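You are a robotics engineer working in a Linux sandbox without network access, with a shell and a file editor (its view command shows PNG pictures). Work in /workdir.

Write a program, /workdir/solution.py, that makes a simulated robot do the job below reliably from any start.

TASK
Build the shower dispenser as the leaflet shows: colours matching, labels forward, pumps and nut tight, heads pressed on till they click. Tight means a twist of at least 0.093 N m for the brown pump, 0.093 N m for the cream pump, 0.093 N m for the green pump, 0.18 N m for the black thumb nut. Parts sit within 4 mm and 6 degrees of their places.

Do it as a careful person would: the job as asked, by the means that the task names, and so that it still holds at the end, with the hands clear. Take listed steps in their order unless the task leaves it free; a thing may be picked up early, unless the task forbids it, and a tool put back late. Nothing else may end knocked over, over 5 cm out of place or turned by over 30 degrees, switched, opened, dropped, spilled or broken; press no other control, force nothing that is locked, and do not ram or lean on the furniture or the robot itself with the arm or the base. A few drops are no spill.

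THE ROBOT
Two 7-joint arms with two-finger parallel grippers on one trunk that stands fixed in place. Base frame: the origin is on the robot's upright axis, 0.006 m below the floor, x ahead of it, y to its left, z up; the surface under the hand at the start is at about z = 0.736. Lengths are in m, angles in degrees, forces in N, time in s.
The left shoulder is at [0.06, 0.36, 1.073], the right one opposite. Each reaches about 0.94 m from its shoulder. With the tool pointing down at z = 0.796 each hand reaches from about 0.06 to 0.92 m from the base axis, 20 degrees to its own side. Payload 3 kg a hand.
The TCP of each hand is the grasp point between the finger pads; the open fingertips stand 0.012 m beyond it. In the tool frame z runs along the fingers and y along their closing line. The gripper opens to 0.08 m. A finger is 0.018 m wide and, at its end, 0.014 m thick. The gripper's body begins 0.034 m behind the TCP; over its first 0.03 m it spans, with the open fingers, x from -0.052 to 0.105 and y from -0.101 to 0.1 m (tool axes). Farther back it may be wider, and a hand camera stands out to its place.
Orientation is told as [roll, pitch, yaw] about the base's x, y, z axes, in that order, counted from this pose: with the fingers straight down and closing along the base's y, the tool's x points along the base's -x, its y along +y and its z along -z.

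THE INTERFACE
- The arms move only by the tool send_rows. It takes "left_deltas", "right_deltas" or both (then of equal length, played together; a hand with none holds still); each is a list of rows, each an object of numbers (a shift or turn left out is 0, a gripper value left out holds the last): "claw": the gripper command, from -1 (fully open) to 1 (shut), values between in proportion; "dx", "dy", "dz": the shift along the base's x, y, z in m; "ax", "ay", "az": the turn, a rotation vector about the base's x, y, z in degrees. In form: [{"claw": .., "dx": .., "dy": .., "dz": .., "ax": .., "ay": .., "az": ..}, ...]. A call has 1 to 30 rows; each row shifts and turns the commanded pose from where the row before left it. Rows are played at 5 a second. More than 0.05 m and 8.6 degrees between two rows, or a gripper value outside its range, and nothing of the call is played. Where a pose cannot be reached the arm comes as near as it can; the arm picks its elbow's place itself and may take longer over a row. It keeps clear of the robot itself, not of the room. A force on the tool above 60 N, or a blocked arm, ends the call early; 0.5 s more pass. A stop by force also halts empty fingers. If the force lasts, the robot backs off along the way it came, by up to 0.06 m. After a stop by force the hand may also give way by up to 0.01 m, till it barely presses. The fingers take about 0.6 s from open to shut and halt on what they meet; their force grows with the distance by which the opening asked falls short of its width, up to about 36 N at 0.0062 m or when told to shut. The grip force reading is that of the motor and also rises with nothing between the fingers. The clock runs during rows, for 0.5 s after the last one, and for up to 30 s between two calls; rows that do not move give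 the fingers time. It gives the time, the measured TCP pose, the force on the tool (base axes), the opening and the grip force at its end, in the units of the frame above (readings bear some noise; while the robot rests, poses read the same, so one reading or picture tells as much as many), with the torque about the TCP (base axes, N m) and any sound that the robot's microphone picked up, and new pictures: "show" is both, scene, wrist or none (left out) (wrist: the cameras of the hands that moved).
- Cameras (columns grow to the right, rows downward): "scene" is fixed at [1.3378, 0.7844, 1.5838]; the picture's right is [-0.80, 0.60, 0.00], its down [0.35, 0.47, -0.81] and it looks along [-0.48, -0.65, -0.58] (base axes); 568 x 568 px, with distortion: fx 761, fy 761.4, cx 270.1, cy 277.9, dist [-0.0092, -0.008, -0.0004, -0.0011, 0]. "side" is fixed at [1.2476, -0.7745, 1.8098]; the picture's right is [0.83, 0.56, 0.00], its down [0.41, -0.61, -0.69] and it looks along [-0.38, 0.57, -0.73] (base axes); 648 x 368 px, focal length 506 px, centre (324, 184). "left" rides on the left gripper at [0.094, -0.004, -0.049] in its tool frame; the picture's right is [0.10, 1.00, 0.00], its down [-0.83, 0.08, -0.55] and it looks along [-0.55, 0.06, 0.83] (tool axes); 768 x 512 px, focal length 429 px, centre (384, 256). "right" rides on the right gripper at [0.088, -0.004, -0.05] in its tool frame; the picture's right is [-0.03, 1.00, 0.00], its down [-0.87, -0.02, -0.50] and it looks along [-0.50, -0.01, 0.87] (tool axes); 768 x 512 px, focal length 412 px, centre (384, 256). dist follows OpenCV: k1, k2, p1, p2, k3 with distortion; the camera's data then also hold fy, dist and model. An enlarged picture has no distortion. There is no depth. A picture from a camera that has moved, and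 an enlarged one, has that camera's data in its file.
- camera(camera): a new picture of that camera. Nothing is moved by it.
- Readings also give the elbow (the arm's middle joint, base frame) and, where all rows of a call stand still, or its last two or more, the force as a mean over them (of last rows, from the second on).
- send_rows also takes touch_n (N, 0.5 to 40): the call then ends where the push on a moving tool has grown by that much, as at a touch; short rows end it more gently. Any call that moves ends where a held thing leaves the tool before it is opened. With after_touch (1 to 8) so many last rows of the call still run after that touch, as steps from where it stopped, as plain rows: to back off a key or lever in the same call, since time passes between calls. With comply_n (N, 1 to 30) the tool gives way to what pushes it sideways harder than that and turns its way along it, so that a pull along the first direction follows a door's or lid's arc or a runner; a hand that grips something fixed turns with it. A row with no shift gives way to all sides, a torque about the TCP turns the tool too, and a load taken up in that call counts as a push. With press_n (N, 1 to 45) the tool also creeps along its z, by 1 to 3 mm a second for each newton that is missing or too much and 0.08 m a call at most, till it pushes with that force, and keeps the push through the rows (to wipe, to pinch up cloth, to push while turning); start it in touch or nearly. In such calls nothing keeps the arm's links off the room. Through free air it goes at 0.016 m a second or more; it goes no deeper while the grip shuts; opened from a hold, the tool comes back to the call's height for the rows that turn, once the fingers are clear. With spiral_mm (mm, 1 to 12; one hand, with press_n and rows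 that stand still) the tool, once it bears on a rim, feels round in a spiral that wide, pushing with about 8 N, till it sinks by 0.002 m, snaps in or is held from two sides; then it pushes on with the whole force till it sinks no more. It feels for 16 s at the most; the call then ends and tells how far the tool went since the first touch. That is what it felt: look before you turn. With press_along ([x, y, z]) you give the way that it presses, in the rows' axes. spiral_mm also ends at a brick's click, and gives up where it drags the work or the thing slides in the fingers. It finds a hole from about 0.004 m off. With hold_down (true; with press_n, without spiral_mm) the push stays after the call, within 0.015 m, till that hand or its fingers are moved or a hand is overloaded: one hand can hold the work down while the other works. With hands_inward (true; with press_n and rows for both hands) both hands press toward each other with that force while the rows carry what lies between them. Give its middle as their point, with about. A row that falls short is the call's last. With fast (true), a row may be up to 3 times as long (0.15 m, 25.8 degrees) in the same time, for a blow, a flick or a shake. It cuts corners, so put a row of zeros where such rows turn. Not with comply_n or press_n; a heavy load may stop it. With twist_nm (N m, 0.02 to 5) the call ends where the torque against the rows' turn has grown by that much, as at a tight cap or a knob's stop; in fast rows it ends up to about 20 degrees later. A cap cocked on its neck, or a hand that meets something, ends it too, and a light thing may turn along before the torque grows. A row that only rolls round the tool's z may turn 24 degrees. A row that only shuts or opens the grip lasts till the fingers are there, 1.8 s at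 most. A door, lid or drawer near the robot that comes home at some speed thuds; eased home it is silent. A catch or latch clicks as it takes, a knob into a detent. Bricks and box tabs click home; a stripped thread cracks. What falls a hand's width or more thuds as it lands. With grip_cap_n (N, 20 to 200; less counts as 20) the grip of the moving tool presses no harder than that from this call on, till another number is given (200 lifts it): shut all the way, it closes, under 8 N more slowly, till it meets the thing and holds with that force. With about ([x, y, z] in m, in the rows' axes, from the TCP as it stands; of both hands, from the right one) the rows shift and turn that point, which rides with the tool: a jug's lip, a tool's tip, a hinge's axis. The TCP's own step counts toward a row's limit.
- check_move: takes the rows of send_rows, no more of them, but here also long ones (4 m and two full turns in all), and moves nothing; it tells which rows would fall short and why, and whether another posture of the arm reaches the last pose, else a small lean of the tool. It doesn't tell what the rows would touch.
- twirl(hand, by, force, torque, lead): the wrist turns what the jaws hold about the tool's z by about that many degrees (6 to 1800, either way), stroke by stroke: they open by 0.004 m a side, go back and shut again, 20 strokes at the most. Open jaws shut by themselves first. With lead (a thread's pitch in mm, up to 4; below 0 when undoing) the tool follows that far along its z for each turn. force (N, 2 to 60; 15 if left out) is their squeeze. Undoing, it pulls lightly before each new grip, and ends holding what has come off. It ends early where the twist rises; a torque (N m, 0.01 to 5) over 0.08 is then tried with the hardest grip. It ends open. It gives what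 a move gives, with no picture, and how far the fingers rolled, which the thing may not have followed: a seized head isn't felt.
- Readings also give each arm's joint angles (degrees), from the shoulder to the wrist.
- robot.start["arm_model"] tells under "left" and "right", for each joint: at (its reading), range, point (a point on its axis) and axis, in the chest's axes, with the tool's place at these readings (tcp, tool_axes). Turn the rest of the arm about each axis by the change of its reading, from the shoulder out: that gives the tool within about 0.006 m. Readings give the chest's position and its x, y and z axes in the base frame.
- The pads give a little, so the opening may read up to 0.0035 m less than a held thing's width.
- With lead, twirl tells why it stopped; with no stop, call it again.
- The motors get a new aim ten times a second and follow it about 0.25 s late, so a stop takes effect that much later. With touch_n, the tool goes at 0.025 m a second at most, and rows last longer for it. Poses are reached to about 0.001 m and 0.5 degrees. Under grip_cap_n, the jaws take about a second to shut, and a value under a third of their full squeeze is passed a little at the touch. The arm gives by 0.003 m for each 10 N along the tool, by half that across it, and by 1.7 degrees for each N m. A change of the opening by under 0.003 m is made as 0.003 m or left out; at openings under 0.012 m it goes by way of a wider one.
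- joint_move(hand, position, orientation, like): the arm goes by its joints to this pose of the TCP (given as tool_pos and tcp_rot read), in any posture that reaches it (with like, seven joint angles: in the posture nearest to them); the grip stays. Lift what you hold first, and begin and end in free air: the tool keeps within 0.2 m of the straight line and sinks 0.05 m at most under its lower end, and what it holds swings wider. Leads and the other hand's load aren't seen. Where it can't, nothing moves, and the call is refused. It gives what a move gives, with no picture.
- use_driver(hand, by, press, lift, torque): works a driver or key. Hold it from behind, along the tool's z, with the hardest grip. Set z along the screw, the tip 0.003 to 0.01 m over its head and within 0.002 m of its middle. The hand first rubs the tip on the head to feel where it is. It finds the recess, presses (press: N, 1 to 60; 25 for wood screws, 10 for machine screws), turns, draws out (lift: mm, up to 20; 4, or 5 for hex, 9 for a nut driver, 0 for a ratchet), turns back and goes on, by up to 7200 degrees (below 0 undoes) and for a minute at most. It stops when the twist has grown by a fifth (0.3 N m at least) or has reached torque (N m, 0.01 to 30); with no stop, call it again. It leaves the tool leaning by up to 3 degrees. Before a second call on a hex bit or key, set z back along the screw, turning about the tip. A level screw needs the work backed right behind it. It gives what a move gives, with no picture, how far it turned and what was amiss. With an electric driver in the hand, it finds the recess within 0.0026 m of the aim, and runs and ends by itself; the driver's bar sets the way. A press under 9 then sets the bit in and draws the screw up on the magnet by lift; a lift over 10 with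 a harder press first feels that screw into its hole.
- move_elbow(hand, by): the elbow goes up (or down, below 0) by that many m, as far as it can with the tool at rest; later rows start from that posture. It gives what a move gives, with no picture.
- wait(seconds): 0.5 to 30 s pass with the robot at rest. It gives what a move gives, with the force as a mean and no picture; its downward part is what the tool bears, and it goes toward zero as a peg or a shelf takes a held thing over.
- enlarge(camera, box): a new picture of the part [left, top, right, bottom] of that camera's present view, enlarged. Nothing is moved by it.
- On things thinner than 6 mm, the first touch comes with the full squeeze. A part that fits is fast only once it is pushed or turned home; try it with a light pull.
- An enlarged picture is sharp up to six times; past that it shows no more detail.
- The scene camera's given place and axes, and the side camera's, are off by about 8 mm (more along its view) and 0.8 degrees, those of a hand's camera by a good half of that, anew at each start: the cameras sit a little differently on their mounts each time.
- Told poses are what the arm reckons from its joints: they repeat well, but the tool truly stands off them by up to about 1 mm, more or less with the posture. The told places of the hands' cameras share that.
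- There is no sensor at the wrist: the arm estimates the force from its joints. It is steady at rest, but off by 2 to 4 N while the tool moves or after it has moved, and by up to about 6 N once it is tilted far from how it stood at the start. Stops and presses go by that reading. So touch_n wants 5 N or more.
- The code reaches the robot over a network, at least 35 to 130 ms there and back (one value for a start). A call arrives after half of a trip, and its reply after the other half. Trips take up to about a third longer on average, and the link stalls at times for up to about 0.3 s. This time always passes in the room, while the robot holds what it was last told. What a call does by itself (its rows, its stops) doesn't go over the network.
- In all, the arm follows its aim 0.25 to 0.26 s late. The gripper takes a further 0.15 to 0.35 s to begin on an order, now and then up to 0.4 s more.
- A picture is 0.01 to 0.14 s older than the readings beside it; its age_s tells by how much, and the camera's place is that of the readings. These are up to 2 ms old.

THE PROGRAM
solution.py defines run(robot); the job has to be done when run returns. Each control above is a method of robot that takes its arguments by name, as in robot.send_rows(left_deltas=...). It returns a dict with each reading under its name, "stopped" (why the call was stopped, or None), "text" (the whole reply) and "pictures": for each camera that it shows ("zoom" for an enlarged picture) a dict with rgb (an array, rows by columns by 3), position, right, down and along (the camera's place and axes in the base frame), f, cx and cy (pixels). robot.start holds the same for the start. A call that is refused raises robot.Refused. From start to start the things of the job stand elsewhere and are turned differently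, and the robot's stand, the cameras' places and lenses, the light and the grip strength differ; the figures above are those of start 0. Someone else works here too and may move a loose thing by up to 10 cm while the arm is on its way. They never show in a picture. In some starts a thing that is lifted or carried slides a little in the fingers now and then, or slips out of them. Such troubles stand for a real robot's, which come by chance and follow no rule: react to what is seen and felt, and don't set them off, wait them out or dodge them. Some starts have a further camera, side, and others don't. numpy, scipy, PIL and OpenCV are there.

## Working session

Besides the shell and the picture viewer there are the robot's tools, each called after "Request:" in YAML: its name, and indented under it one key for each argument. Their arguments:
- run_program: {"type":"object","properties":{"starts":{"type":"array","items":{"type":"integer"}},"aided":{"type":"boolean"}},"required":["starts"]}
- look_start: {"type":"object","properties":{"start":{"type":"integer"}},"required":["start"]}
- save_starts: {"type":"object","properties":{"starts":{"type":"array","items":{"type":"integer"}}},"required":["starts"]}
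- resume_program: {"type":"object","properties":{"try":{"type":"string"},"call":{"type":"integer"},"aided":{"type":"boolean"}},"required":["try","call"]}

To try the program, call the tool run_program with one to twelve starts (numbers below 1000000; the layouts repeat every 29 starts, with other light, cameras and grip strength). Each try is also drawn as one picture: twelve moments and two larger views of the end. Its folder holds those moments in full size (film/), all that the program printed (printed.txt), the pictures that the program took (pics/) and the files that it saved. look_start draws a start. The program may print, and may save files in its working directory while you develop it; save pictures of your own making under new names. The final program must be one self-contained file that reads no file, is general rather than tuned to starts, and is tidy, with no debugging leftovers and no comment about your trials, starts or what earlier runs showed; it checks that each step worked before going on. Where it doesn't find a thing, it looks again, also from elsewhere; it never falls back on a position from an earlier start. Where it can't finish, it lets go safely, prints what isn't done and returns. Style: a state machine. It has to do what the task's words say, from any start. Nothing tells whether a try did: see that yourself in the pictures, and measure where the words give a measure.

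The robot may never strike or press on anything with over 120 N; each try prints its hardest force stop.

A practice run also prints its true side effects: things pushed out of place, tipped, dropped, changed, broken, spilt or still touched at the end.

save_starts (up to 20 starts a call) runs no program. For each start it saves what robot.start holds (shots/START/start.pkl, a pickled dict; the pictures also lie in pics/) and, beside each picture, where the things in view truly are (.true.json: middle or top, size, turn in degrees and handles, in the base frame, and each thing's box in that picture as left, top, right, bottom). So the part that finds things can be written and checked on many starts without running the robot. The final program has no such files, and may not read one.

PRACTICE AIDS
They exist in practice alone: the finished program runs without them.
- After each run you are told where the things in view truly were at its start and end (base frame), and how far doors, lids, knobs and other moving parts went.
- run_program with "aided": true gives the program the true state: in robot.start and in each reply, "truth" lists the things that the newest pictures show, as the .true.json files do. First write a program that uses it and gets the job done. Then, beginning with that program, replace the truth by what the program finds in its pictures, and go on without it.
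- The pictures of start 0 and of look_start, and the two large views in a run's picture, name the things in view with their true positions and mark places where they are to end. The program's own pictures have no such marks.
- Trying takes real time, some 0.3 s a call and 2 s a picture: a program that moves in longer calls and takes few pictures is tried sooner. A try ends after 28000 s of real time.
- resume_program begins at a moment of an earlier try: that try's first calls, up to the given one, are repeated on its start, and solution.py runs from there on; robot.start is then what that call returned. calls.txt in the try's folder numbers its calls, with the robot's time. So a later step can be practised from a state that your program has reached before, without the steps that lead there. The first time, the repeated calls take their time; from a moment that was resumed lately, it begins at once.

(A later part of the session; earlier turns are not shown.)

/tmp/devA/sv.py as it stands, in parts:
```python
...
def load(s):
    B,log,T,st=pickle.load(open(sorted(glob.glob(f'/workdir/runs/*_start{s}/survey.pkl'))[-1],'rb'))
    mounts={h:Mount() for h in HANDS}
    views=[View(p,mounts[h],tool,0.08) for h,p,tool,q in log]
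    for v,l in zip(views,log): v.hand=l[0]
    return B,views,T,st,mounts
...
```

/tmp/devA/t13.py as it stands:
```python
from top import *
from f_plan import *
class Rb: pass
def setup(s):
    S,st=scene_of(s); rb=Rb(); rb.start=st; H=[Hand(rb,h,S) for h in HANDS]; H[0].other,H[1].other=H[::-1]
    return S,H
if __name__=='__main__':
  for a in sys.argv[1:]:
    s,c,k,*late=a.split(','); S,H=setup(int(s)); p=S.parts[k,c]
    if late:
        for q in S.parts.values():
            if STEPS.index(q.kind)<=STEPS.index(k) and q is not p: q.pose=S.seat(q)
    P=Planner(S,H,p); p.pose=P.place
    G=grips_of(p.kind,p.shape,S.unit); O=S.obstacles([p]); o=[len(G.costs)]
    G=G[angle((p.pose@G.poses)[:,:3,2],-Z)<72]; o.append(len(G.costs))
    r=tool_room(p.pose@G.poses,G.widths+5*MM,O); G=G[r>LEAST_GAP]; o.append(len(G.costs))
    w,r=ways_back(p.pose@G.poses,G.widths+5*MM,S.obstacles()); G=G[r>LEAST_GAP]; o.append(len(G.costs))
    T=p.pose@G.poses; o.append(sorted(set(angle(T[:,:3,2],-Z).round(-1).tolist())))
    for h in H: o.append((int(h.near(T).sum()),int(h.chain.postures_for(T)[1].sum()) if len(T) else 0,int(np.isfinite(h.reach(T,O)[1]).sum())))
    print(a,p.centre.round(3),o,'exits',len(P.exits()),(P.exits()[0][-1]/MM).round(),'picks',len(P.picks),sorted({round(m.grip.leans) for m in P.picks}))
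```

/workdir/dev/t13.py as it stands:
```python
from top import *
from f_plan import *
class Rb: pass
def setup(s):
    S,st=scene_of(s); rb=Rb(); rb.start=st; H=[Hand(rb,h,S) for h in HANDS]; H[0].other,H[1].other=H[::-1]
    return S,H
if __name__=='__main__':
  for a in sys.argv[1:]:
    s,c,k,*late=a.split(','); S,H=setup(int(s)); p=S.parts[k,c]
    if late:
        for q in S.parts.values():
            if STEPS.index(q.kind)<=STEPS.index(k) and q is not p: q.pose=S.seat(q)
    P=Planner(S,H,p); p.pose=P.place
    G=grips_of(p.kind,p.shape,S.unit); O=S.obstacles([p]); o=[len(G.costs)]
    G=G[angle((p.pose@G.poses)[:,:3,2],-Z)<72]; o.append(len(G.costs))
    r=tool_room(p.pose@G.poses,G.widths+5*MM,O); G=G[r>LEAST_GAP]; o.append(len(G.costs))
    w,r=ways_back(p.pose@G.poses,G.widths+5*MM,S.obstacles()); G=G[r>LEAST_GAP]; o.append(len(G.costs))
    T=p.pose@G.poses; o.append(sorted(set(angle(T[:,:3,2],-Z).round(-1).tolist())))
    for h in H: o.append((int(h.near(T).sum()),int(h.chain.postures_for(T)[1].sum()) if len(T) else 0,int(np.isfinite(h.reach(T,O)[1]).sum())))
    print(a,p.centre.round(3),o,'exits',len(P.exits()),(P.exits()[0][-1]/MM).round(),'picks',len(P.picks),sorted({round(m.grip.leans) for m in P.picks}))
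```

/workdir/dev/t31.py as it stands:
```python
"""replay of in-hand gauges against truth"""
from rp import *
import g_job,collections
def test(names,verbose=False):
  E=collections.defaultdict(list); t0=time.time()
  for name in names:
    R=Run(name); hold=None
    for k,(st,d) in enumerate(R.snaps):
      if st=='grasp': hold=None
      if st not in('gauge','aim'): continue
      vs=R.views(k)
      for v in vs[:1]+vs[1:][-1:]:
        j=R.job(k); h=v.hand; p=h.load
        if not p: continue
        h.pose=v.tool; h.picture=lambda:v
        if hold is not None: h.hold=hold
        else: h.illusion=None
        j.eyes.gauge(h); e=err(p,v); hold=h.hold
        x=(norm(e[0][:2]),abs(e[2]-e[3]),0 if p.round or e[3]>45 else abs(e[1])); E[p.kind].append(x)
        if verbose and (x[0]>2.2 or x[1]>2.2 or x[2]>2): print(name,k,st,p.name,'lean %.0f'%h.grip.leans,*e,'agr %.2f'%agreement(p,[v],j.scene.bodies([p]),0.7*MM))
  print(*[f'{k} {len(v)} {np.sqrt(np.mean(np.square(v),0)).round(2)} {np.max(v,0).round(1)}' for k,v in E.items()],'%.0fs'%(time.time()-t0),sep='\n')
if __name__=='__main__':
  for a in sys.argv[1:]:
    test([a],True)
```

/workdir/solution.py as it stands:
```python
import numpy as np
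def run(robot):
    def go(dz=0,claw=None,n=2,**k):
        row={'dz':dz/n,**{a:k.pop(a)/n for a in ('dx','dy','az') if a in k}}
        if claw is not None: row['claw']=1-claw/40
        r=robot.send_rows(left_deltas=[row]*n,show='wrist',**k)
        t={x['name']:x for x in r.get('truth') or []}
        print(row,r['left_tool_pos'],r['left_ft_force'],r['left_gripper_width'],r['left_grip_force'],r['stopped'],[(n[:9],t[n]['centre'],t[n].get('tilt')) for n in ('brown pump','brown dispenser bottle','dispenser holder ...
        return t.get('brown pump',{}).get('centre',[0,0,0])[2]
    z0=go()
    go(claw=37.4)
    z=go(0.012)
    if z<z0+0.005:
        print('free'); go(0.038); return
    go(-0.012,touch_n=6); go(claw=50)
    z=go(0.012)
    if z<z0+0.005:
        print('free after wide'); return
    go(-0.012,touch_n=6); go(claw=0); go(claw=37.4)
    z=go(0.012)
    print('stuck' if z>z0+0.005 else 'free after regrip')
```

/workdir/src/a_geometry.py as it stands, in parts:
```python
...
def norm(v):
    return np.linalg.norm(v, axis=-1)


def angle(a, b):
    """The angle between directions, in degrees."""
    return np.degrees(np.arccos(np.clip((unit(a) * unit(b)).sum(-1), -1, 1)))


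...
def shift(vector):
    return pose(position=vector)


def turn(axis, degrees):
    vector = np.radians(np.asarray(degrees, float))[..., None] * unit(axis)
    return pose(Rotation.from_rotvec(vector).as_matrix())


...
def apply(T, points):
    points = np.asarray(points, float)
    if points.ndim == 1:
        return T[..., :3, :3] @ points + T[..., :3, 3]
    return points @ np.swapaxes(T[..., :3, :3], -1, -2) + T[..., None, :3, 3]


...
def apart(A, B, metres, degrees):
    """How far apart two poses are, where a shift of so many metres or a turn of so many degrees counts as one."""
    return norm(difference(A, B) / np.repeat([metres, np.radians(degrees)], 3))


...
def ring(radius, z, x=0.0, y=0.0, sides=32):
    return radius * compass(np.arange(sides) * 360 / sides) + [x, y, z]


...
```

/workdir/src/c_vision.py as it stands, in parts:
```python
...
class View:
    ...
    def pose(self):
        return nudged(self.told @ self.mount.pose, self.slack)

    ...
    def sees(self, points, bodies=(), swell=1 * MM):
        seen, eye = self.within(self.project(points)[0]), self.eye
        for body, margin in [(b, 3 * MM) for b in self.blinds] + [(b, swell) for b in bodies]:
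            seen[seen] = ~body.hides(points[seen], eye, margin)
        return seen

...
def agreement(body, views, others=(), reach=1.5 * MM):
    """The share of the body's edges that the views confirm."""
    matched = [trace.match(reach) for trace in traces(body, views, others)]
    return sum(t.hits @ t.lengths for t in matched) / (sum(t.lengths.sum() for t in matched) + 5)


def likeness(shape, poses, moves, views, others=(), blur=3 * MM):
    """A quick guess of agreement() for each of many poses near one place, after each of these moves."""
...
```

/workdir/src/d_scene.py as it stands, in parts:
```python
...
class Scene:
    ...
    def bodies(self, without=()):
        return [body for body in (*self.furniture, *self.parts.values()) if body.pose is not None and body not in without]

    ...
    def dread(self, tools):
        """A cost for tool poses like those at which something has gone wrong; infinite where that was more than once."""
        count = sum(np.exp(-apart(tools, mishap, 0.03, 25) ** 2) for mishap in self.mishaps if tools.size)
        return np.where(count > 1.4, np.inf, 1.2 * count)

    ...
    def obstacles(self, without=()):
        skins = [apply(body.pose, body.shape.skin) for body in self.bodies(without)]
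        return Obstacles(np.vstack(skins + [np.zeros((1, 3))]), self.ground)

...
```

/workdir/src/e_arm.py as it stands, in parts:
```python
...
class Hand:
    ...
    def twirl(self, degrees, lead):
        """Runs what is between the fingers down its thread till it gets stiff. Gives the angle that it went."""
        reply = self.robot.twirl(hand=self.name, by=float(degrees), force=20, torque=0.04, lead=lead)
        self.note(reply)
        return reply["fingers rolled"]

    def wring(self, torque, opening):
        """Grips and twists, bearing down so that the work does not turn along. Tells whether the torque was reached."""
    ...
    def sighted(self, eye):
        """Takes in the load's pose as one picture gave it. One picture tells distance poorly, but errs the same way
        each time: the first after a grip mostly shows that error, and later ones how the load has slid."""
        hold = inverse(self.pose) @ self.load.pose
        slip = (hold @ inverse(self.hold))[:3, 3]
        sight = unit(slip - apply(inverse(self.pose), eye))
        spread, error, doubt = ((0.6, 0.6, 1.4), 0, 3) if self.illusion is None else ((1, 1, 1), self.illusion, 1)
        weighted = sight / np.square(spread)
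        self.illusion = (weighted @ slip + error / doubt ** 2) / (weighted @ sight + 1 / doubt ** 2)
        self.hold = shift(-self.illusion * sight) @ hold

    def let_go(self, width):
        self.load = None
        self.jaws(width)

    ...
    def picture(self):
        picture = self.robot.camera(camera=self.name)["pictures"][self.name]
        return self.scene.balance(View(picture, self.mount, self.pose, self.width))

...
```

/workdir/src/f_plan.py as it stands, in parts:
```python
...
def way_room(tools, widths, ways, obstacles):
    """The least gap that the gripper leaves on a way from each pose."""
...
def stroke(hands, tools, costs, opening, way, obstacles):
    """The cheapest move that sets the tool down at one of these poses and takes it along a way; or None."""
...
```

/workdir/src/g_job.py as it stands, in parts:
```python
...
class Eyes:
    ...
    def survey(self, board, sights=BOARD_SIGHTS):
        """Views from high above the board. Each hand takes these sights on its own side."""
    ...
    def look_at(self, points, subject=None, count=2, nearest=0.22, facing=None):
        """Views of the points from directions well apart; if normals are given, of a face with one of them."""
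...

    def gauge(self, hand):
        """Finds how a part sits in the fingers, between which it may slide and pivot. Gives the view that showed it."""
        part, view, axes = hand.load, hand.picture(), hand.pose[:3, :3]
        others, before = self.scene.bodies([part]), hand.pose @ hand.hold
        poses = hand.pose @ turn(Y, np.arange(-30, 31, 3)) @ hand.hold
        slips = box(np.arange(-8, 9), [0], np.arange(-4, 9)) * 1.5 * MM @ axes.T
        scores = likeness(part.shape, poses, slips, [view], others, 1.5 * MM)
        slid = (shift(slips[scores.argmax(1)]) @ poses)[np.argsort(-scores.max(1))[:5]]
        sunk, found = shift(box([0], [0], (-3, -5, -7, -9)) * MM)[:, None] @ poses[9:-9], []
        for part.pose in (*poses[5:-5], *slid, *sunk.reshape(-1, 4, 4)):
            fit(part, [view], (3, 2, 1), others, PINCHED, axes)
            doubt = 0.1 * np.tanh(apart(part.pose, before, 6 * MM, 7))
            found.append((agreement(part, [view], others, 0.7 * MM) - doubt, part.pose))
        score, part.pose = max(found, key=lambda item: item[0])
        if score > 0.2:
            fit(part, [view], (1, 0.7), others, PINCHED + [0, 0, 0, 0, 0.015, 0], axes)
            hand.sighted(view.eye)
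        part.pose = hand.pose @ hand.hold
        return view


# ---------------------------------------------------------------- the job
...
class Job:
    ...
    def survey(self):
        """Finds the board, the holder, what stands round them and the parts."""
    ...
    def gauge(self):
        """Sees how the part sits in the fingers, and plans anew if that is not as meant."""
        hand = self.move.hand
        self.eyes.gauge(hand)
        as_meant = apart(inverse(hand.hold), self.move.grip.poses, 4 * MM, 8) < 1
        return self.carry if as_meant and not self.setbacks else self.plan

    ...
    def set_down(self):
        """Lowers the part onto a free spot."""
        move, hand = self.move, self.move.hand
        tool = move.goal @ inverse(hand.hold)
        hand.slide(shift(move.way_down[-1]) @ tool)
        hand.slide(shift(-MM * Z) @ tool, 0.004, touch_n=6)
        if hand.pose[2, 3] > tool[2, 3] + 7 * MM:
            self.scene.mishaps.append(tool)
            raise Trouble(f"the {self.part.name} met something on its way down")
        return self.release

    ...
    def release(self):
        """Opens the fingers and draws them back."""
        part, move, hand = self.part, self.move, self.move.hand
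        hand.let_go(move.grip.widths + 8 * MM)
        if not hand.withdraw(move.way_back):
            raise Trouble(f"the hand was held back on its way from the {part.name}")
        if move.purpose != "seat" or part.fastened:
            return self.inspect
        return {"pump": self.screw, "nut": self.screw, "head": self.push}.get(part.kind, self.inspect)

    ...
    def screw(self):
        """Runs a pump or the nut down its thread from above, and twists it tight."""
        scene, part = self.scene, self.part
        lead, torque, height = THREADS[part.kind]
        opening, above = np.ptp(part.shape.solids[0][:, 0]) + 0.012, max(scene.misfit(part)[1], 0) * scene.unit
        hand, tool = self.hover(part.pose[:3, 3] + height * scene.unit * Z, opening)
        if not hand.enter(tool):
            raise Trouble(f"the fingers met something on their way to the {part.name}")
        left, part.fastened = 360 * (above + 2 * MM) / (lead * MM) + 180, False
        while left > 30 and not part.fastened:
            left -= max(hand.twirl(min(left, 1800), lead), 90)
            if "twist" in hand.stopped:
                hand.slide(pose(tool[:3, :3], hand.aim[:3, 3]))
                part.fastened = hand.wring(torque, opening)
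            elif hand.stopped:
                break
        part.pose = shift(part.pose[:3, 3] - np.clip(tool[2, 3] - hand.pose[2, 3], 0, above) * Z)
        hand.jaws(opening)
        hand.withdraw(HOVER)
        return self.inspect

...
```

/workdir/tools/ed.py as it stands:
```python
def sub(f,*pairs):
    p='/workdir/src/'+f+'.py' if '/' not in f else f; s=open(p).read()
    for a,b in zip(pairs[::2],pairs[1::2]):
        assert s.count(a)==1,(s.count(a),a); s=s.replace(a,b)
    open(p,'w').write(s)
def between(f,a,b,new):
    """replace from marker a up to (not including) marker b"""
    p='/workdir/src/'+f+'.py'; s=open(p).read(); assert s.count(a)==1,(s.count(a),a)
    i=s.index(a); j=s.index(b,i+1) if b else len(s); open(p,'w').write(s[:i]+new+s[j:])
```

```bash
cd /workdir/dev; cat > t74.py <<'E'
import glob,pickle,sys,collections,numpy as np
sys.path[:0]=['/workdir/src']
E=collections.defaultdict(list)
for d in sorted(glob.glob('/workdir/runs/03[247]*')):
    try: st,sn,sh=pickle.load(open(d+'/snaps.pkl','rb'))
    except Exception as e: continue
    for k,(n,s) in enumerate(sn):
        if s and n in('carry','insert','set_down'):
            for h in s['hands']:
                if h['load'] and h.get('illusion') is not None: E[h['load'][0],n=='carry'].append(h['illusion']*1e3)
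for k,v in sorted(E.items()): print(k,len(v),np.percentile(v,[0,5,25,50,75,95,100]).round(1))
E
python t74.py; grep -n "def likeness" -A32 ../src/c_vision.py; grep -n "^def fit" -A50 ../src/c_vision.py;  grep -n "^def agreement" -A20 ../src/c_vision.py; grep -n "PINCHED" ../src/c_vision.py
```

```text
('bottle', False) 92 [-1.7 -1.5 -0.9 -0.5 -0.1  5.5 10.4]
('bottle', True) 94 [-1.9 -1.5 -1.  -0.5 -0.2  4.6 10.1]
('head', False) 93 [-2.9 -2.  -1.1 -0.3  0.   0.6  1.9]
('head', True) 95 [-3.  -2.  -1.  -0.5  0.   0.9  1.1]
('nut', False) 28 [-2.7 -2.7 -1.8 -1.4 -1.  -0.6  0.2]
('nut', True) 29 [-3.1 -2.8 -1.9 -1.4 -1.  -0.3  0.6]
('plate', False) 22 [-1.8 -1.7 -0.9 -0.4  0.   2.3  2.6]
('plate', True) 22 [-1.8 -1.5 -0.9 -0.1  0.4  1.5  2.6]
('pump', False) 111 [-3.7 -2.  -1.4 -1.  -0.7  0.1  2.7]
('pump', True) 112 [-4.  -2.1 -1.5 -1.  -0.6  0.   2.9]
178:def likeness(shape, poses, moves, views, others=(), blur=3 * MM):
179-    """A quick guess of agreement() for each of many poses near one place, after each of these moves."""
180-    centre = apply(poses, shape.middle).mean(0)
181-    falloff = np.arange(256, dtype=np.float32) / 4
182-    hits, total = np.zeros((len(poses), len(moves))), np.full(len(poses), 1e-6)
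183-    for view in views:
184-        middle, depth = view.project(centre)
185-        if depth < 0.03 or not view.within(middle, -shape.radius * view.f / depth):
186-            continue
187-        eyes = apply(inverse(poses), view.eye)
188-        weights = shape.outline(eyes) * shape.lengths * np.sqrt(1.001 - (unit(eyes) @ shape.tangents.T) ** 2)
189-        sums, count = weights.sum(1), 64
190-        marks = (np.cumsum(sums) - sums)[:, None] + sums[:, None] * (np.arange(count) + 0.5) / count
191-        index = np.searchsorted(np.cumsum(weights), marks) % weights.shape[1]
192-        points = apply(poses, shape.points[index])
193-        pixels = view.project(points)[0]
194-        ahead = view.project(apply(poses, (shape.points + 1e-4 * shape.tangents)[index]))[0]
195-        way = np.round(heading(ahead - pixels) / 22.5).astype(np.int32) % 8
196-        seen = view.sees(points.reshape(-1, 3), others).reshape(index.shape).astype(np.float32)
197-        spots = pixels.round().astype(np.int32) @ np.int32([1, view.size[0]]) + way * np.int32(view.size.prod())
198-        steps = (view.project(centre + moves)[0] - middle).round().astype(np.int32) @ np.int32([1, view.size[0]])
199-        near = np.exp(-(falloff * np.float32(depth / (blur * view.f))) ** 2)
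200-        for some in np.array_split(range(len(poses)), hits.size // 5000 + 1):
201-            found = near[view.edge_distances.take(spots[some, :, None] + steps, mode="clip")]
202-            hits[some] += (seen[some, None] @ found)[:, 0]
203-        total += seen.sum(1)
204-    return hits / (0.7 * total + 0.3 * total.max() + 5)[:, None]
205-
206-
207-def likeliest(shape, poses, moves, *sight):
208-    scores = likeness(shape, poses, moves, *sight) - norm(moves)
209-    which, move = np.unravel_index(scores.argmax(), scores.shape)
210-    return shift(moves[move]) @ poses[which]
221:def fit(body, views, reaches, others=(), freedom=FREE, axes=np.eye(3), stretch=False, riders=()):
222-    """Moves a body, with the riders on it, till its edges lie on those of the views.
223-
224-    reaches: how far edges are sought (mm), round by round. With stretch the body may also seem larger or
225-    smaller than its shape; gives that factor.
226-    """
227-    first, growth = body.pose, 1.0
228-    both = np.kron(np.eye(2), axes)
229-    prior = np.eye(7) * (400 if stretch else 1e14)
230-    prior[:6, :6] = both @ np.diag(np.array(freedom) ** -2.0) @ both.T
231-    for reach in reaches:
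232-        shown = [trace for member in (body, *riders) for trace in traces(member, views, others)]
233-        for _ in range(2):
234-            normal, pull, origin = prior.copy(), prior[:, :6] @ difference(body.pose, first), body.pose[:3, 3]
235-            for trace in shown:
236-                trace.match(reach * MM, growth)
237-                rates = np.c_[trace.rates(origin), (trace.slopes * (trace.points - origin)).sum(1)]
238-                normal += rates.T @ (rates * trace.weights[:, None])
239-                pull += rates.T @ (trace.weights * trace.offsets)
240-            step = np.linalg.solve(normal, pull)
241-            growth += step[6]
242-            body.move(step, riders)
243-    return growth
244-
245-
246-# ---------------------------------------------------------------- the fixture
247-
248-TABLE_HEIGHT = 0.736
249-SLACK = np.array([0.5 * MM] * 3 + [0.001] * 3)
250-
251-
252-def find_board(views):
253-    """A rough pose of the work board: the large oblong that is greener and darker than the wood round it."""
254-    cell = 0.008
255-    xs, ys = np.arange(0.1, 1.3, cell), np.arange(-1.0, 1.0, cell)
256-    floor = np.stack(np.meshgrid(xs, ys, [TABLE_HEIGHT], indexing="ij"), -1)[:, :, 0]
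257-    votes, counts = np.zeros((2,) + floor.shape[:2], np.float32)
258-    for view in views:
259-        pixels = view.project(floor)[0]
260-        seen = view.within(pixels)
261-        colour = np.log(sample(cv2.blur(view.smooth, (5, 5)), pixels) + 4)
262-        green, light = colour[..., 1] - colour[..., 0], colour[..., 0]
263-        if seen.sum() > 500:
264-            wood = seen & (light >= np.percentile(light[seen], 60))
265-            green, light = green - np.median(green[wood]), light - np.median(light[wood])
266-            votes += seen * np.where((green > 0.07) & (light < -0.25) & (light > -1.4), 1, -1)
267-            counts += seen
268-    votes /= np.maximum(counts, 1)
269-    patch = np.stack(np.meshgrid(*[np.arange(-55, 56) * cell] * 2, [0], indexing="ij"), -1)[:, :, 0]
270-    half = np.array([np.ptp(BOARD_X), np.ptp(BOARD_Y)]) * MM / 2
271-    best = (-np.inf, None)
172:def agreement(body, views, others=(), reach=1.5 * MM):
173-    """The share of the body's edges that the views confirm."""
174-    matched = [trace.match(reach) for trace in traces(body, views, others)]
175-    return sum(t.hits @ t.lengths for t in matched) / (sum(t.lengths.sum() for t in matched) + 5)
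176-
177-
178-def likeness(shape, poses, moves, views, others=(), blur=3 * MM):
179-    """A quick guess of agreement() for each of many poses near one place, after each of these moves."""
180-    centre = apply(poses, shape.middle).mean(0)
181-    falloff = np.arange(256, dtype=np.float32) / 4
182-    hits, total = np.zeros((len(poses), len(moves))), np.full(len(poses), 1e-6)
183-    for view in views:
184-        middle, depth = view.project(centre)
185-        if depth < 0.03 or not view.within(middle, -shape.radius * view.f / depth):
186-            continue
187-        eyes = apply(inverse(poses), view.eye)
188-        weights = shape.outline(eyes) * shape.lengths * np.sqrt(1.001 - (unit(eyes) @ shape.tangents.T) ** 2)
189-        sums, count = weights.sum(1), 64
190-        marks = (np.cumsum(sums) - sums)[:, None] + sums[:, None] * (np.arange(count) + 0.5) / count
191-        index = np.searchsorted(np.cumsum(weights), marks) % weights.shape[1]
192-        points = apply(poses, shape.points[index])
218:PINCHED = np.array([0.002, 0.001, 0.002, 0.02, 0.005, 0.05])
```

```bash
cd /workdir/dev; export OPENBLAS_NUM_THREADS=1; (python t31.py 037_start20 037_start22 037_start25 > /tmp/a1.txt 2>&1 & python t31.py 037_start23 037_start26 037_start27 > /tmp/a2.txt 2>&1; wait); cat /tmp/a1.txt /tmp/a2.txt
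```

```text
037_start20 68 aim green bottle lean 70 [ 0.3 -7.1 22.2] -0.1 0.2 10 agr 0.02
037_start20 71 gauge green bottle lean 70 [-0.  -6.7 21.8] -0.0 0.2 10 agr 0.03
037_start20 74 aim green bottle lean 70 [-3.6  5.8 21.6] 0.2 0.2 10 agr 0.02
037_start20 198 gauge cream pump lean 100 [ 0.2 -0.3  0. ] -10.6 84.8 87 agr 0.60
head 2 [1.07 0.22 0.5 ] [1.3 0.3 0.7]
bottle 25 [2.54 3.44 0.3 ] [7.1 9.8 0.9]
pump 10 [0.68 0.98 0.  ] [1.2 2.2 0. ]
plate 3 [0.96 1.08 0.24] [1.3 1.3 0.3]
nut 1 [0.41 0.7  0.  ] [0.4 0.7 0. ]
25s
037_start22 35 aim cream bottle lean 0 [-1.8 -0.2  1.6] 3.8 0.2 1 agr 0.76
037_start22 38 gauge cream bottle lean 0 [-1.4  0.1  0.8] 3.1 0.2 1 agr 0.76
037_start22 41 aim cream bottle lean 0 [-1.8 -0.5  1.9] 3.2 0.3 1 agr 0.75
037_start22 153 gauge black nut lean 35 [-0.8  0.8 -0.8] -39.4 3.3 0 agr 0.33
037_start22 155 aim black nut lean 35 [ 0.2  1.3 -0.5] -39.0 0.1 3 agr 0.36
head 21 [0.76 0.6  0.15] [1.3 1.1 0.4]
bottle 10 [1.07 0.49 1.88] [1.9 0.8 3.8]
pump 10 [1.28 0.64 0.  ] [2.  0.9 0. ]
plate 3 [0.75 0.51 0.19] [0.9 0.6 0.3]
nut 5 [1.01 2.05 0.  ] [1.4 3.3 0. ]
28s
bottle 10 [0.64 0.26 0.16] [1.1 0.5 0.3]
pump 12 [0.74 0.39 0.  ] [1.3 0.7 0. ]
plate 3 [0.64 0.39 0.14] [0.9 0.5 0.2]
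nut 3 [1.16 0.29 0.  ] [1.5 0.5 0. ]
head 9 [1.03 0.43 0.23] [1.7 0.7 0.6]
23s
bottle 8 [0.64 0.34 0.33] [1.  0.6 0.7]
pump 11 [0.65 0.4  0.  ] [0.9 0.8 0. ]
plate 3 [0.78 0.58 0.37] [1.1 0.7 0.6]
nut 3 [0.41 0.71 0.  ] [0.5 1.  0. ]
head 11 [0.74 0.25 0.62] [1.1 0.4 1.1]
21s
037_start26 7 gauge black nut lean 35 [-0.4 -1.  -0.8] -140.9 2.7 0 agr 0.45
nut 5 [1.11 1.42 0.  ] [1.6 2.7 0. ]
bottle 6 [0.84 0.35 0.57] [1.5 0.6 1.2]
pump 14 [0.97 0.51 0.  ] [1.6 1.3 0. ]
plate 3 [0.67 0.48 0.4 ] [0.9 0.7 0.6]
head 13 [1.   0.67 0.56] [1.5 1.3 1. ]
25s
037_start27 126 aim black nut lean 0 [-2.3  0.1  1.4] -82.5 0.1 0 agr 0.54
bottle 6 [0.78 0.38 0.56] [0.9 0.6 0.8]
pump 13 [0.8  0.38 0.  ] [1.6 0.9 0. ]
plate 3 [0.76 0.08 0.37] [0.9 0.1 0.5]
nut 6 [1.75 0.44 0.  ] [2.3 0.6 0. ]
head 10 [0.74 0.4  0.47] [1.1 0.9 0.8]
24s
```

```bash
cd /workdir/tools; PYTHONPATH=. python - <<'E'
from ed import *
between('g_job','''    def gauge(self, hand):''','''        if score > 0.2:''','''    def gauge(self, hand):
        """Finds how a part sits in the fingers, where it may slide and pivot. Gives the view that showed it."""
        def fitted(start):
            part.pose = start
            fit(part, [view], (3, 2, 1), others, PINCHED, axes)
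            doubt = 0.1 * np.tanh(apart(part.pose, before, 6 * MM, 7))
            return agreement(part, [view], others, 0.7 * MM) - doubt, part.pose

        part, view, axes = hand.load, hand.picture(), hand.pose[:3, :3]
        others, before = self.scene.bodies([part]), hand.pose @ hand.hold
        poses = hand.pose @ turn(Y, np.arange(-30, 31, 3)) @ hand.hold
        slips = box(np.arange(-8, 9), [0], np.arange(-4, 9)) * 1.5 * MM @ axes.T
        scores = likeness(part.shape, poses, slips, [view], others, 1.5 * MM)
        slid = (shift(slips[scores.argmax(1)]) @ poses)[np.argsort(-scores.max(1))[:5]]
        sunk = shift(box([0], [0], (-3, -5, -7, -9)) * MM)[:, None] @ poses[9:-9]
        found = [fitted(start) for start in (*poses[5:-5], *slid, *sunk.reshape(-1, 4, 4))]
        if max(score for score, _ in found) < 0.3:
            slips = box(np.linspace(-0.5, 0.5, 11), [0], (0, 0.1, 0.2)) * part.shape.radius @ axes.T
            found += [fitted(shift(slip) @ start) for slip in slips for start in poses[7:-7:3]]
        score, part.pose = max(found, key=lambda item: item[0])
''')
sub('e_arm','''        self.illusion = (weighted @ slip + error / doubt ** 2) / (weighted @ sight + 1 / doubt ** 2)
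''','''        error = (weighted @ slip + error / doubt ** 2) / (weighted @ sight + 1 / doubt ** 2)
        self.illusion = np.clip(error, -3.5 * MM, 2.5 * MM)
''','torque=0.04','torque=0.06')
sub('g_job','''        if hand.pose[2, 3] > tool[2, 3] + 7 * MM:
''','''        if hand.pose[2, 3] > tool[2, 3] + 7 * MM and self.setbacks.count("spot") < 2:
''','''part.fastened = hand.wring(torque, opening)''','''part.fastened = all(hand.wring(torque, opening) for _ in range(2))''',
'''        """Runs a pump or the nut down its thread from above, and twists it tight."""''',
'''        """Runs a pump or the nut down its thread from above. It is tight once it has borne the twist twice running."""''',
'''        """Opens the fingers and draws them back."""
        part, move, hand = self.part, self.move, self.move.hand
        hand.let_go(move.grip.widths + 8 * MM)
''','''        """Opens the fingers, wide where there is room so that nothing clings to a pad, and draws them back."""
        part, move, hand = self.part, self.move, self.move.hand
        openings = move.grip.widths + np.array([8, 14, 20, 26]) * MM
        room = way_room(np.array([hand.pose] * len(openings)), openings, move.way_back, self.scene.obstacles([part]))
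        hand.let_go(openings.max(where=room > 3 * MM, initial=openings[0]))
''')
E
cd ../dev; export OPENBLAS_NUM_THREADS=1; (python t31.py 037_start20 037_start22 037_start25 > /tmp/a1.txt 2>&1 & python t31.py 037_start21 037_start26 037_start27 > /tmp/a2.txt 2>&1; wait); cat /tmp/a1.txt /tmp/a2.txt | grep 037
```

```text
037_start20 92 aim green bottle lean 70 [-1.6 -4.8  3.1] 0.6 5.8 1 agr 0.57
037_start20 95 gauge green bottle lean 70 [-1.8 -4.8  3.8] 0.4 5.9 1 agr 0.58
037_start20 198 gauge cream pump lean 100 [ 0.2 -0.3  0. ] -10.6 84.8 87 agr 0.60
037_start22 35 aim cream bottle lean 0 [-1.8 -0.2  1.6] 3.8 0.2 1 agr 0.76
037_start22 38 gauge cream bottle lean 0 [-1.4  0.1  0.8] 3.1 0.2 1 agr 0.76
037_start22 41 aim cream bottle lean 0 [-1.8 -0.5  1.9] 3.2 0.3 1 agr 0.75
037_start22 153 gauge black nut lean 35 [-0.8  0.8 -0.8] -39.4 3.3 0 agr 0.33
037_start22 155 aim black nut lean 35 [ 0.2  1.3 -0.5] -39.0 0.1 3 agr 0.36
037_start21 212 gauge brown head lean 0 [ 0.6 -0.5 -1.4] -0.1 3.1 0 agr 0.64
037_start21 214 aim brown head lean 0 [ 0.1  0.2 -0.6] 0.5 0.2 3 agr 0.69
037_start21 214 aim brown head lean 0 [-0.5  0.6 -0.1] -0.3 0.2 3 agr 0.69
037_start26 7 gauge black nut lean 35 [-0.4 -1.  -0.8] -140.9 2.7 0 agr 0.45
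037_start27 126 aim black nut lean 0 [-2.3  0.1  1.4] -82.5 0.1 0 agr 0.54
```

```bash
cd /workdir; python tools/lg.py 037_start27 43 56 -h | cut -c1-180; python tools/lg.py 037_start27 115 128 -h | cut -c1-180;  python tools/lg.py 037_start26 56 69 -h | cut -c1-180; python tools/lg.py 037_start26 140 147 -h | cut -c1-180; sed -n 1,172p src/c_vision.py
```

```text
43 PLAN gpu seat left lean 0 w 31.3 cost 0.7 [ 0. 0. 18.]
44 APPRO gpu tilt 0.4/0 err [ 0.2 -0.2 -0.4] yaw -5.8 True
46 GAUGE gpu tilt 0.4/0 err [-0.2 0.1 0.3] yaw -5.9 True hold [ 0.1 -0.4 0.5 0.3 -0.2 0.4]
48 AIM gpu tilt 0.3/0 err [-0.5 0.3 -0.1] yaw -5.8 misfit 1.0 87.5 0.3 True holder err [-0.1 -0.5 0.1] -0.8 mate [-0.3 0.3] hold [-0.1 -0.4 0.6 0.2 -0.2 0.7]
49 INSER gpu misfit 1.1 14.1 0.3 False pecks 7
49 Trouble: the green pump does not go into its place
51 GAUGE gpu tilt 0.2/0 err [-0.1 -0.6 0.4] yaw -5.8 misfit 0.9 88.0 0.2 True hold [-0.1 -0.5 0.6 0.2 -0.3 0.7]
52 PLAN gpu seat left lean 0 w 32.4 cost 0.3 [ 0. 0. 18.]
54 AIM gpu tilt 0.1/0 err [-0.7 -0.7 0.3] yaw -6.0 misfit 0.5 87.9 0.1 True holder err [-0.6 -0.9 0.1] -0.8 mate [0.1 0.4] hold [ 0.3 0.2 0.4 -0. 0. 0.5]
55 INSER gpu misfit 0.6 5.1 0.2 False pecks 1
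115 PLAN bnu seat left lean 0 w 24.5 cost 1.0 [ 0. 0. 15.]
116 APPRO bnu tilt 0.0/0 err [-1.2 -1.2 0.9] yaw -79.2 True
118 GAUGE bnu tilt 0.4/0 err [-1.7 -1. 0.7] yaw -79.2 True hold [ 0.2 0.1 0.9 -0.1 0.4 -0. ]
120 AIM bnu tilt 0.4/0 err [0.2 1.7 1.5] yaw -82.2 misfit 0.3 30.0 0.4 True holder err [-0.4 -0.1 0.1] 0.7 mate [-0.1 -0.1] hold [ 0.8 0.3 3.1 -0.2 0.4 0. ]
121 INSER bnu misfit 1.4 17.3 0.4 False pecks 7
121 Trouble: the black nut does not go into its place
123 GAUGE bnu tilt 0.7/0 err [-0.2 1.2 0.9] yaw -82.1 misfit 0.3 30.3 0.7 True hold [ 0.9 0.1 3.4 -0.5 0.5 -0. ]
124 PLAN bnu seat left lean 1 w 24.8 cost 0.3 [ 1. -0. 18.]
126 AIM bnu tilt 0.1/0 err [-2.2 0.1 1.4] yaw -82.5 misfit 1.3 29.8 0.1 True holder err [-1. 0.9 0.1] 0.7 mate [ 0.3 -0.7] hold [ 0.4 -0. 0. 0.5 0.1 -0.1]
127 INSER bnu misfit 1.9 7.3 0.1 False pecks 9
56 PLAN bpu seat right lean 70 w 29.3 cost 2.8 [ 0. 5. 10.]
57 APPRO bpu tilt 86.9/86 err [-0.8 -0.4 0. ] yaw -10.8 True
59 GAUGE bpu tilt 87.0/87 err [-0.6 -0.1 -0.1] yaw -8.9 True hold [-0.1 0.2 -0.9 -0.2 0.2 -0. ]
61 AIM bpu tilt 0.1/0 err [-0.7 -0.8 -1.1] yaw -70.8 misfit 1.0 93.1 0.1 True holder err [ 0.6 -3.7 -0.3] -0.0 mate [-0.6 1.3] hold [ 0.3 0.4 -0.8 -0.5 0.3 -0.1]
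62 INSER bpu misfit 1.5 14.1 0.2 False pecks 7
62 Trouble: the brown pump does not go into its place
64 GAUGE bpu tilt 0.2/0 err [-0.9 -0.9 -1.4] yaw -70.0 misfit 1.0 92.8 0.2 True hold [ 0.3 0.1 -1.1 -0.7 0.5 -0.2]
65 PLAN bpu seat right lean 70 w 30.5 cost 2.3 [-0. 4. 10.]
67 AIM bpu tilt 0.2/0 err [ 0.1 -0.6 -1.4] yaw -70.6 misfit 1.1 92.9 0.2 True holder err [ 0.7 -2.4 -0.3] 0.4 mate [-0.7 0.5] hold [-0.1 -0.1 -0. -0.2 -0. -0.1]
68 INSER bpu misfit 1.7 4.9 0.2 False pecks 2
140 PLAN bnu seat right lean 0 w 22.9 cost 1.5 [ 0. 0. 16.]
141 APPRO bnu tilt 0.0/0 err [-0.5 -1.1 -1. ] yaw -158.0 True
143 GAUGE bnu tilt 0.5/0 err [-0.1 -1.1 -0.4] yaw -158.2 True hold [ 1.1 0.3 0.3 -0.4 0.4 -0. ]
145 AIM bnu tilt 0.1/1 err [ 0.4 -1.5 -0.1] yaw -158.5 misfit 0.2 32.5 0.1 True holder err [-0.6 -0.7 -0.3] -0.3 mate [-0. -0.1] hold [ 0.6 0.4 -0.1 -1. 0.6 0.1]
146 INSER bnu misfit 0.7 6.9 0.2 False pecks 6
from b_models import *
# ---------------------------------------------------------------- pictures

class Mount:
    """What is known of one camera: the correction of its told place, and how it shows the board and the table."""

    def __init__(self):
        self.pose, self.board, self.wood = np.eye(4), np.log([110, 125, 110]), np.array([0.4, 0.24, -0.2])


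class View:
    """A picture with its camera."""

    def __init__(self, picture, mount=None, tool=None, width=None):
        self.rgb, self.f = np.ascontiguousarray(picture["rgb"]), picture["f"]
        self.centre = np.array([picture["cx"], picture["cy"]]) - 0.5
        self.size = np.array(self.rgb.shape[1::-1])
        axes = np.array([picture["right"], picture["down"], picture["along"]]).T
        self.told = pose(Rotation.from_matrix(axes).as_matrix(), picture["position"])
        self.mount, self.slack, self.tool, self.width = mount or Mount(), np.zeros(6), tool, width
        self.blinds = [] if tool is None else [Body(gripper_shape(width), tool)]

    @cached_property
    def smooth(self):
        return cv2.GaussianBlur(self.rgb.astype(np.float32), (0, 0), 0.8)

    @property
    def pose(self):
        return nudged(self.told @ self.mount.pose, self.slack)

    @property
    def eye(self):
        return self.pose[:3, 3]

    def project(self, points):
        """Pixels and depths of points."""
        place = self.pose
        local = (points - place[:3, 3]) @ place[:3, :3]
        return self.centre + self.f * local[..., :2] / np.maximum(local[..., 2:], 1e-3), local[..., 2]

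    def within(self, pixels, border=4):
        return ((pixels > border) & (pixels < self.size - 1 - border)).all(-1)

    def sees(self, points, bodies=(), swell=1 * MM):
        seen, eye = self.within(self.project(points)[0]), self.eye
        for body, margin in [(b, 3 * MM) for b in self.blinds] + [(b, swell) for b in bodies]:
            seen[seen] = ~body.hides(points[seen], eye, margin)
        return seen

    def colours(self, points):
        return sample(self.smooth, self.project(points)[0])

    def balance(self, board, wood):
        """Takes the colours at these points of the board and of the table as the measure of all others."""
        if len(board) > 20:
            self.mount.board = np.median(np.log(self.colours(board) + 8), axis=0)
        self.board = self.mount.board
        if len(board) > 20 and len(wood) > 20:
            self.mount.wood = np.median(self.hues(wood), axis=1)
        self.wood = self.mount.wood

    def hues(self, points):
        """Light, redness and blueness at these points, as logarithms against the board's."""
        red, green, blue = np.moveaxis(np.log(self.colours(points) + 8) - self.board, -1, 0)
        return (red + green + blue) / 3, red - green, blue - green

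    def shows(self, colour, points):
        """How likely it is that this colour is what shows at each point."""
        (light, red, blue), (wood_light, wood_red, wood_blue) = self.hues(points), self.wood
        margins = {"green": (-0.08 - red - blue, 0.05 - red, 0.02 - blue),
                   "brown": (red - max(0.2, wood_red - 0.03), (wood_light - 0.15 - light) / 3),
                   "cream": ((light - 0.1) / 3, 0.55 * (wood_red - wood_blue) + 0.04 - red + blue, red + blue - 0.03),
                   "black": ((-0.12 - light) / 3, red + blue - 0.08, blue + 0.05),
                   "steel": (red + blue - 0.07, blue + 0.04, red - 0.02),
                   "blue": (blue - 0.08, 0.04 - red)}[colour]
        return special.expit(np.array(margins) / 0.02).prod(0)

    def fingertips(self):
        """The trace of the camera's own fingertips, which does not depend on where the arm stands."""
        rigid = copy.copy(self)
        rigid.slack, rigid.blinds = np.zeros(6), []
        return traces(Body(fingertip_shape(self.width), self.tool), [rigid])

    @cached_property
    def edge_distances(self):
        """For eight directions, the distance from each pixel to an edge that runs that way, in quarter pixels."""
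        roots = 2 * np.sqrt(cv2.GaussianBlur(self.smooth, (0, 0), 0.7) + 15)
        grey = unit(roots)
        slopes = [cv2.Sobel(roots, -1, *order, scale=0.25) for order in ((1, 0), (0, 1))]
        gx, gy = (2.4 * g - 1.4 * grey * (g * grey).sum(-1, keepdims=True) for g in slopes)
        double = ((gx + 1j * gy) ** 2).mean(-1)
        slope = 100 * np.sqrt(double)
        edges = cv2.Canny(slope.real.astype(np.int16), slope.imag.astype(np.int16), 35, 75, L2gradient=True) > 0
        way = np.angle(-double, deg=True) / 2
        maps = [cv2.distanceTransform(np.uint8(~edges | (np.abs(wrap(way - 22.5 * k, 180)) > 24)), cv2.DIST_L2, 3)
                for k in range(8)]
        return np.uint8(np.minimum(maps, 63) * 4)

    def edges(self, pixels, normals, reach):
        """Offsets along the normals to the likeliest edge within reach pixels, and how clear each is (0 to 1)."""
        steps = np.arange(-np.ceil(reach) - 2, np.ceil(reach) + 2.5)
        aside = np.array([-1.5, 0, 1.5])[:, None, None, None] * (normals[:, ::-1] * [1, -1])[:, None]
        strips = sample(self.smooth, pixels[:, None] + steps[:, None] * normals[:, None] + aside)
        middle = strips.mean(0)
        across = contrast(middle[:, 2:], middle[:, :-2])
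        sideways = contrast(strips[0], strips[2])[:, 2:-2] / 1.5
        before, here, after = across[:, :-2], across[:, 1:-1], across[:, 2:]
        strength = here / np.sqrt(middle[:, 2:-2].mean(-1) + 15)
        clear = ((here >= before) & (here > after) & (here > 1.7 * sideways)) * strength ** 2 / (strength ** 2 + 0.4)
        best = (clear * (1 + 0.1 * np.log1p(strength)) * np.exp(-(steps[2:-2] / reach) ** 2)).argmax(1)
        a, b, c, clear = (values[np.arange(len(best)), best] for values in (before, here, after, clear))
        return steps[best + 2] + np.clip(0.5 * (a - c) / np.minimum(a - 2 * b + c, -1e-6), -0.5, 0.5), clear


def sample(image, pixels):
    flat = np.clip(pixels, -9999, 9999).reshape(-1, 2).astype(np.float32)
    padded = np.vstack([flat, np.zeros((256 - len(flat) % 256, 2), np.float32)]).reshape(-1, 256, 2)
    values = cv2.remap(image, padded, None, cv2.INTER_LINEAR, borderMode=cv2.BORDER_REPLICATE)
    return values.reshape((-1,) + image.shape[2:])[:len(flat)].reshape(pixels.shape[:-1] + image.shape[2:])


def contrast(a, b):
    """How much two colours differ; a change of hue counts for more than a change of light."""
    change, grey = a - b, a + b + 1
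    light = np.einsum("...k,...k", change, grey) ** 2 / np.einsum("...k,...k", grey, grey)
    return np.sqrt(np.maximum(light + 6 * (np.einsum("...k,...k", change, change) - light), 0) / 3)


class Trace:
    """The edges of a body that a view should show."""

    def __init__(self, body, view, others=(), most=400):
        self.body, self.view = body, view
        shape, eye = body.shape, apply(inverse(body.pose), view.eye)
        index = np.flatnonzero(shape.outline(eye))
        index = index[view.within(view.project(apply(body.pose, shape.points[index]))[0])]
        stride = len(index) // most + 1
        index = index[::stride]
        index = index[~shape.hides(shape.points[index], eye)]
        self.index = index[view.sees(apply(body.pose, shape.points[index]), [b for b in others if b is not body])]
        sight = unit(eye - shape.points[self.index])
        self.lengths = shape.lengths[self.index] * norm(np.cross(shape.tangents[self.index], sight))

    def match(self, reach, growth=1.0):
        """Seeks each edge within reach metres of where it should be."""
        body, view = self.body, self.view
        self.points = apply(body.pose, body.shape.points[self.index] * growth)
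        self.pixels, depths = view.project(self.points)
        ahead = view.project(self.points + 1e-4 * body.shape.tangents[self.index] @ body.pose[:3, :3].T)[0]
        self.normals = unit(ahead - self.pixels)[:, ::-1] * [1, -1]
        self.reach = float(np.clip(reach * view.f / np.median(depths), 1.5, 40))
        self.offsets, self.clear = view.edges(self.pixels, self.normals, self.reach)
        spread = 0.35 * self.reach
        self.weights = self.lengths * self.clear / (1 + (self.offsets / spread) ** 2) / (spread + 0.5) ** 2
        slant = ((self.pixels - view.centre) * self.normals).sum(1) / view.f
        self.slopes = np.c_[self.normals, -slant] * (view.f / depths[:, None]) @ view.pose[:3, :3].T
        return self

    def rates(self, origin):
        """Pixels of offset for each unit of a shift, and of a turn about origin."""
        return np.c_[self.slopes, np.cross(self.points - origin, self.slopes)]

    @property
    def hits(self):
        return self.clear * np.exp(-(self.offsets / (0.75 * self.reach)) ** 2)


def traces(body, views, others=(), most=400):
    return [trace for trace in (Trace(body, view, others, most) for view in views) if len(trace.index) > 5]


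def agreement(body, views, others=(), reach=1.5 * MM):
```

```bash
cd /workdir/dev; export OPENBLAS_NUM_THREADS=1; (python t12.py $(seq 0 2 28) > /tmp/a1.txt 2>&1 & python t12.py $(seq 1 2 27) > /tmp/a2.txt 2>&1; wait); cat /tmp/a1.txt /tmp/a2.txt | sort -n
```

```text
Still running in the background as job /tmp/bash_jobs.1000/ed618b44bac7 (pid 12484).
```

```bash
cd /workdir; awk 'length>120 {print FILENAME":"FNR": "$0}' src/*.py; cat tools/build.py
```

```text
src/d_scene.py:98:         return [body for body in (*self.furniture, *self.parts.values()) if body.pose is not None and body not in without]
src/d_scene.py:117:         """A cost for tool poses like those at which something has gone wrong; infinite where that was more than once."""
src/d_scene.py:368:             if angle(view.eye - points.mean(0), -face[:3, 1]) < 68 and view.sees(points[::37], self.bodies([bottle])).all():
src/e_arm.py:417:         if (change < [0.8, 0.8, 0.8, 0.8, 1.0, 1.0, 2.5]).all() and norm(bulge).max() < 0.1 and bulge[:, 2].min() > -0.03:
src/f_plan.py:206:         costs = np.maximum(costs, squeeze) + grips.costs + (angle(tools[:, :3, 2], -Z) / 70) ** 2 + self.scene.dread(tools)
src/f_plan.py:317:         turns = (turn(Z, ALL_ROUND[::3])[:, None] @ turn(Y, np.array([0, -0.75, 0.75]) * min(SEAT_LEAN[self.part.kind], 40)))
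src/f_plan.py:541:         move = stroke(hands, tools, angle(tools[:, :3, 2], -Z) / 60, RAKE_OPENING, way, scene.obstacles([body, *riders]))
src/g_job.py:33:         return self.survey(board, [((0.12, -0.08 * back), (0.08, 0.38 * back)), ((0.5, 0.18), (0.55, 0.05 * back - 0.03))])
src/g_job.py:242:                 views += self.eyes.look_at(apply(part.pose, ring(BOTTLE_HALF, LABEL_ROWS[0], sides=4) * scene.unit), part, 1,
import glob,sys,re
parts=[re.sub(r'\Afrom \w+ import \*\n','',open(f).read()).strip('\n') for f in sorted(glob.glob('/workdir/src/[a-z]_*.py'))]
s='\n\n\n'.join(parts)+'\n'
if 'dev' in sys.argv: s+='\n\n'+open('/workdir/dev/dj.py').read()
open('/workdir/solution.py','w').write(s); print(len(s.splitlines()),'lines')
```

```bash
cd /workdir/tools; PYTHONPATH=. python - <<'E'
from ed import *
sub('d_scene','''        return [body for body in (*self.furniture, *self.parts.values()) if body.pose is not None and body not in without]
''','''        bodies = *self.furniture, *self.parts.values()
        return [body for body in bodies if body.pose is not None and body not in without]
''','''"""A cost for tool poses like those at which something has gone wrong; infinite where that was more than once."""''',
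'''"""A cost for tool poses like those at which something has gone wrong; infinite if that happened twice."""''',
'''            if angle(view.eye - points.mean(0), -face[:3, 1]) < 68 and view.sees(points[::37], self.bodies([bottle])).all():
''','''            facing = angle(view.eye - points.mean(0), -face[:3, 1]) < 68
            if facing and view.sees(points[::37], self.bodies([bottle])).all():
''')
sub('e_arm','''        if (change < [0.8, 0.8, 0.8, 0.8, 1.0, 1.0, 2.5]).all() and norm(bulge).max() < 0.1 and bulge[:, 2].min() > -0.03:
''','''        short = (change < [0.8, 0.8, 0.8, 0.8, 1.0, 1.0, 2.5]).all()
        if short and norm(bulge).max() < 0.1 and bulge[:, 2].min() > -0.03:
''')
sub('f_plan','''        costs = np.maximum(costs, squeeze) + grips.costs + (angle(tools[:, :3, 2], -Z) / 70) ** 2 + self.scene.dread(tools)
''','''        costs = np.maximum(costs, squeeze) + grips.costs + self.scene.dread(tools)
        costs += (angle(tools[:, :3, 2], -Z) / 70) ** 2
''','''        turns = (turn(Z, ALL_ROUND[::3])[:, None] @ turn(Y, np.array([0, -0.75, 0.75]) * min(SEAT_LEAN[self.part.kind], 40)))
''','''        leans = np.array([0, -0.75, 0.75]) * min(SEAT_LEAN[self.part.kind], 40)
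        turns = turn(Z, ALL_ROUND[::3])[:, None] @ turn(Y, leans)
''','''        move = stroke(hands, tools, angle(tools[:, :3, 2], -Z) / 60, RAKE_OPENING, way, scene.obstacles([body, *riders]))
''','''        costs = angle(tools[:, :3, 2], -Z) / 60
        move = stroke(hands, tools, costs, RAKE_OPENING, way, scene.obstacles([body, *riders]))
''')
sub('g_job','''        return self.survey(board, [((0.12, -0.08 * back), (0.08, 0.38 * back)), ((0.5, 0.18), (0.55, 0.05 * back - 0.03))])
''','''        behind, beyond = ((0.12, -0.08 * back), (0.08, 0.38 * back)), ((0.5, 0.18), (0.55, 0.05 * back - 0.03))
        return self.survey(board, [behind, beyond])
''','''                views += self.eyes.look_at(apply(part.pose, ring(BOTTLE_HALF, LABEL_ROWS[0], sides=4) * scene.unit), part, 1,
                                           facing=doubtful)
''','''                labels = apply(part.pose, ring(BOTTLE_HALF, LABEL_ROWS[0], sides=4) * scene.unit)
                views += self.eyes.look_at(labels, part, 1, facing=doubtful)
''')
E
cd ..; awk 'length>120 {print FILENAME":"FNR": "$0}' src/*.py
```

```text
(no output)
```

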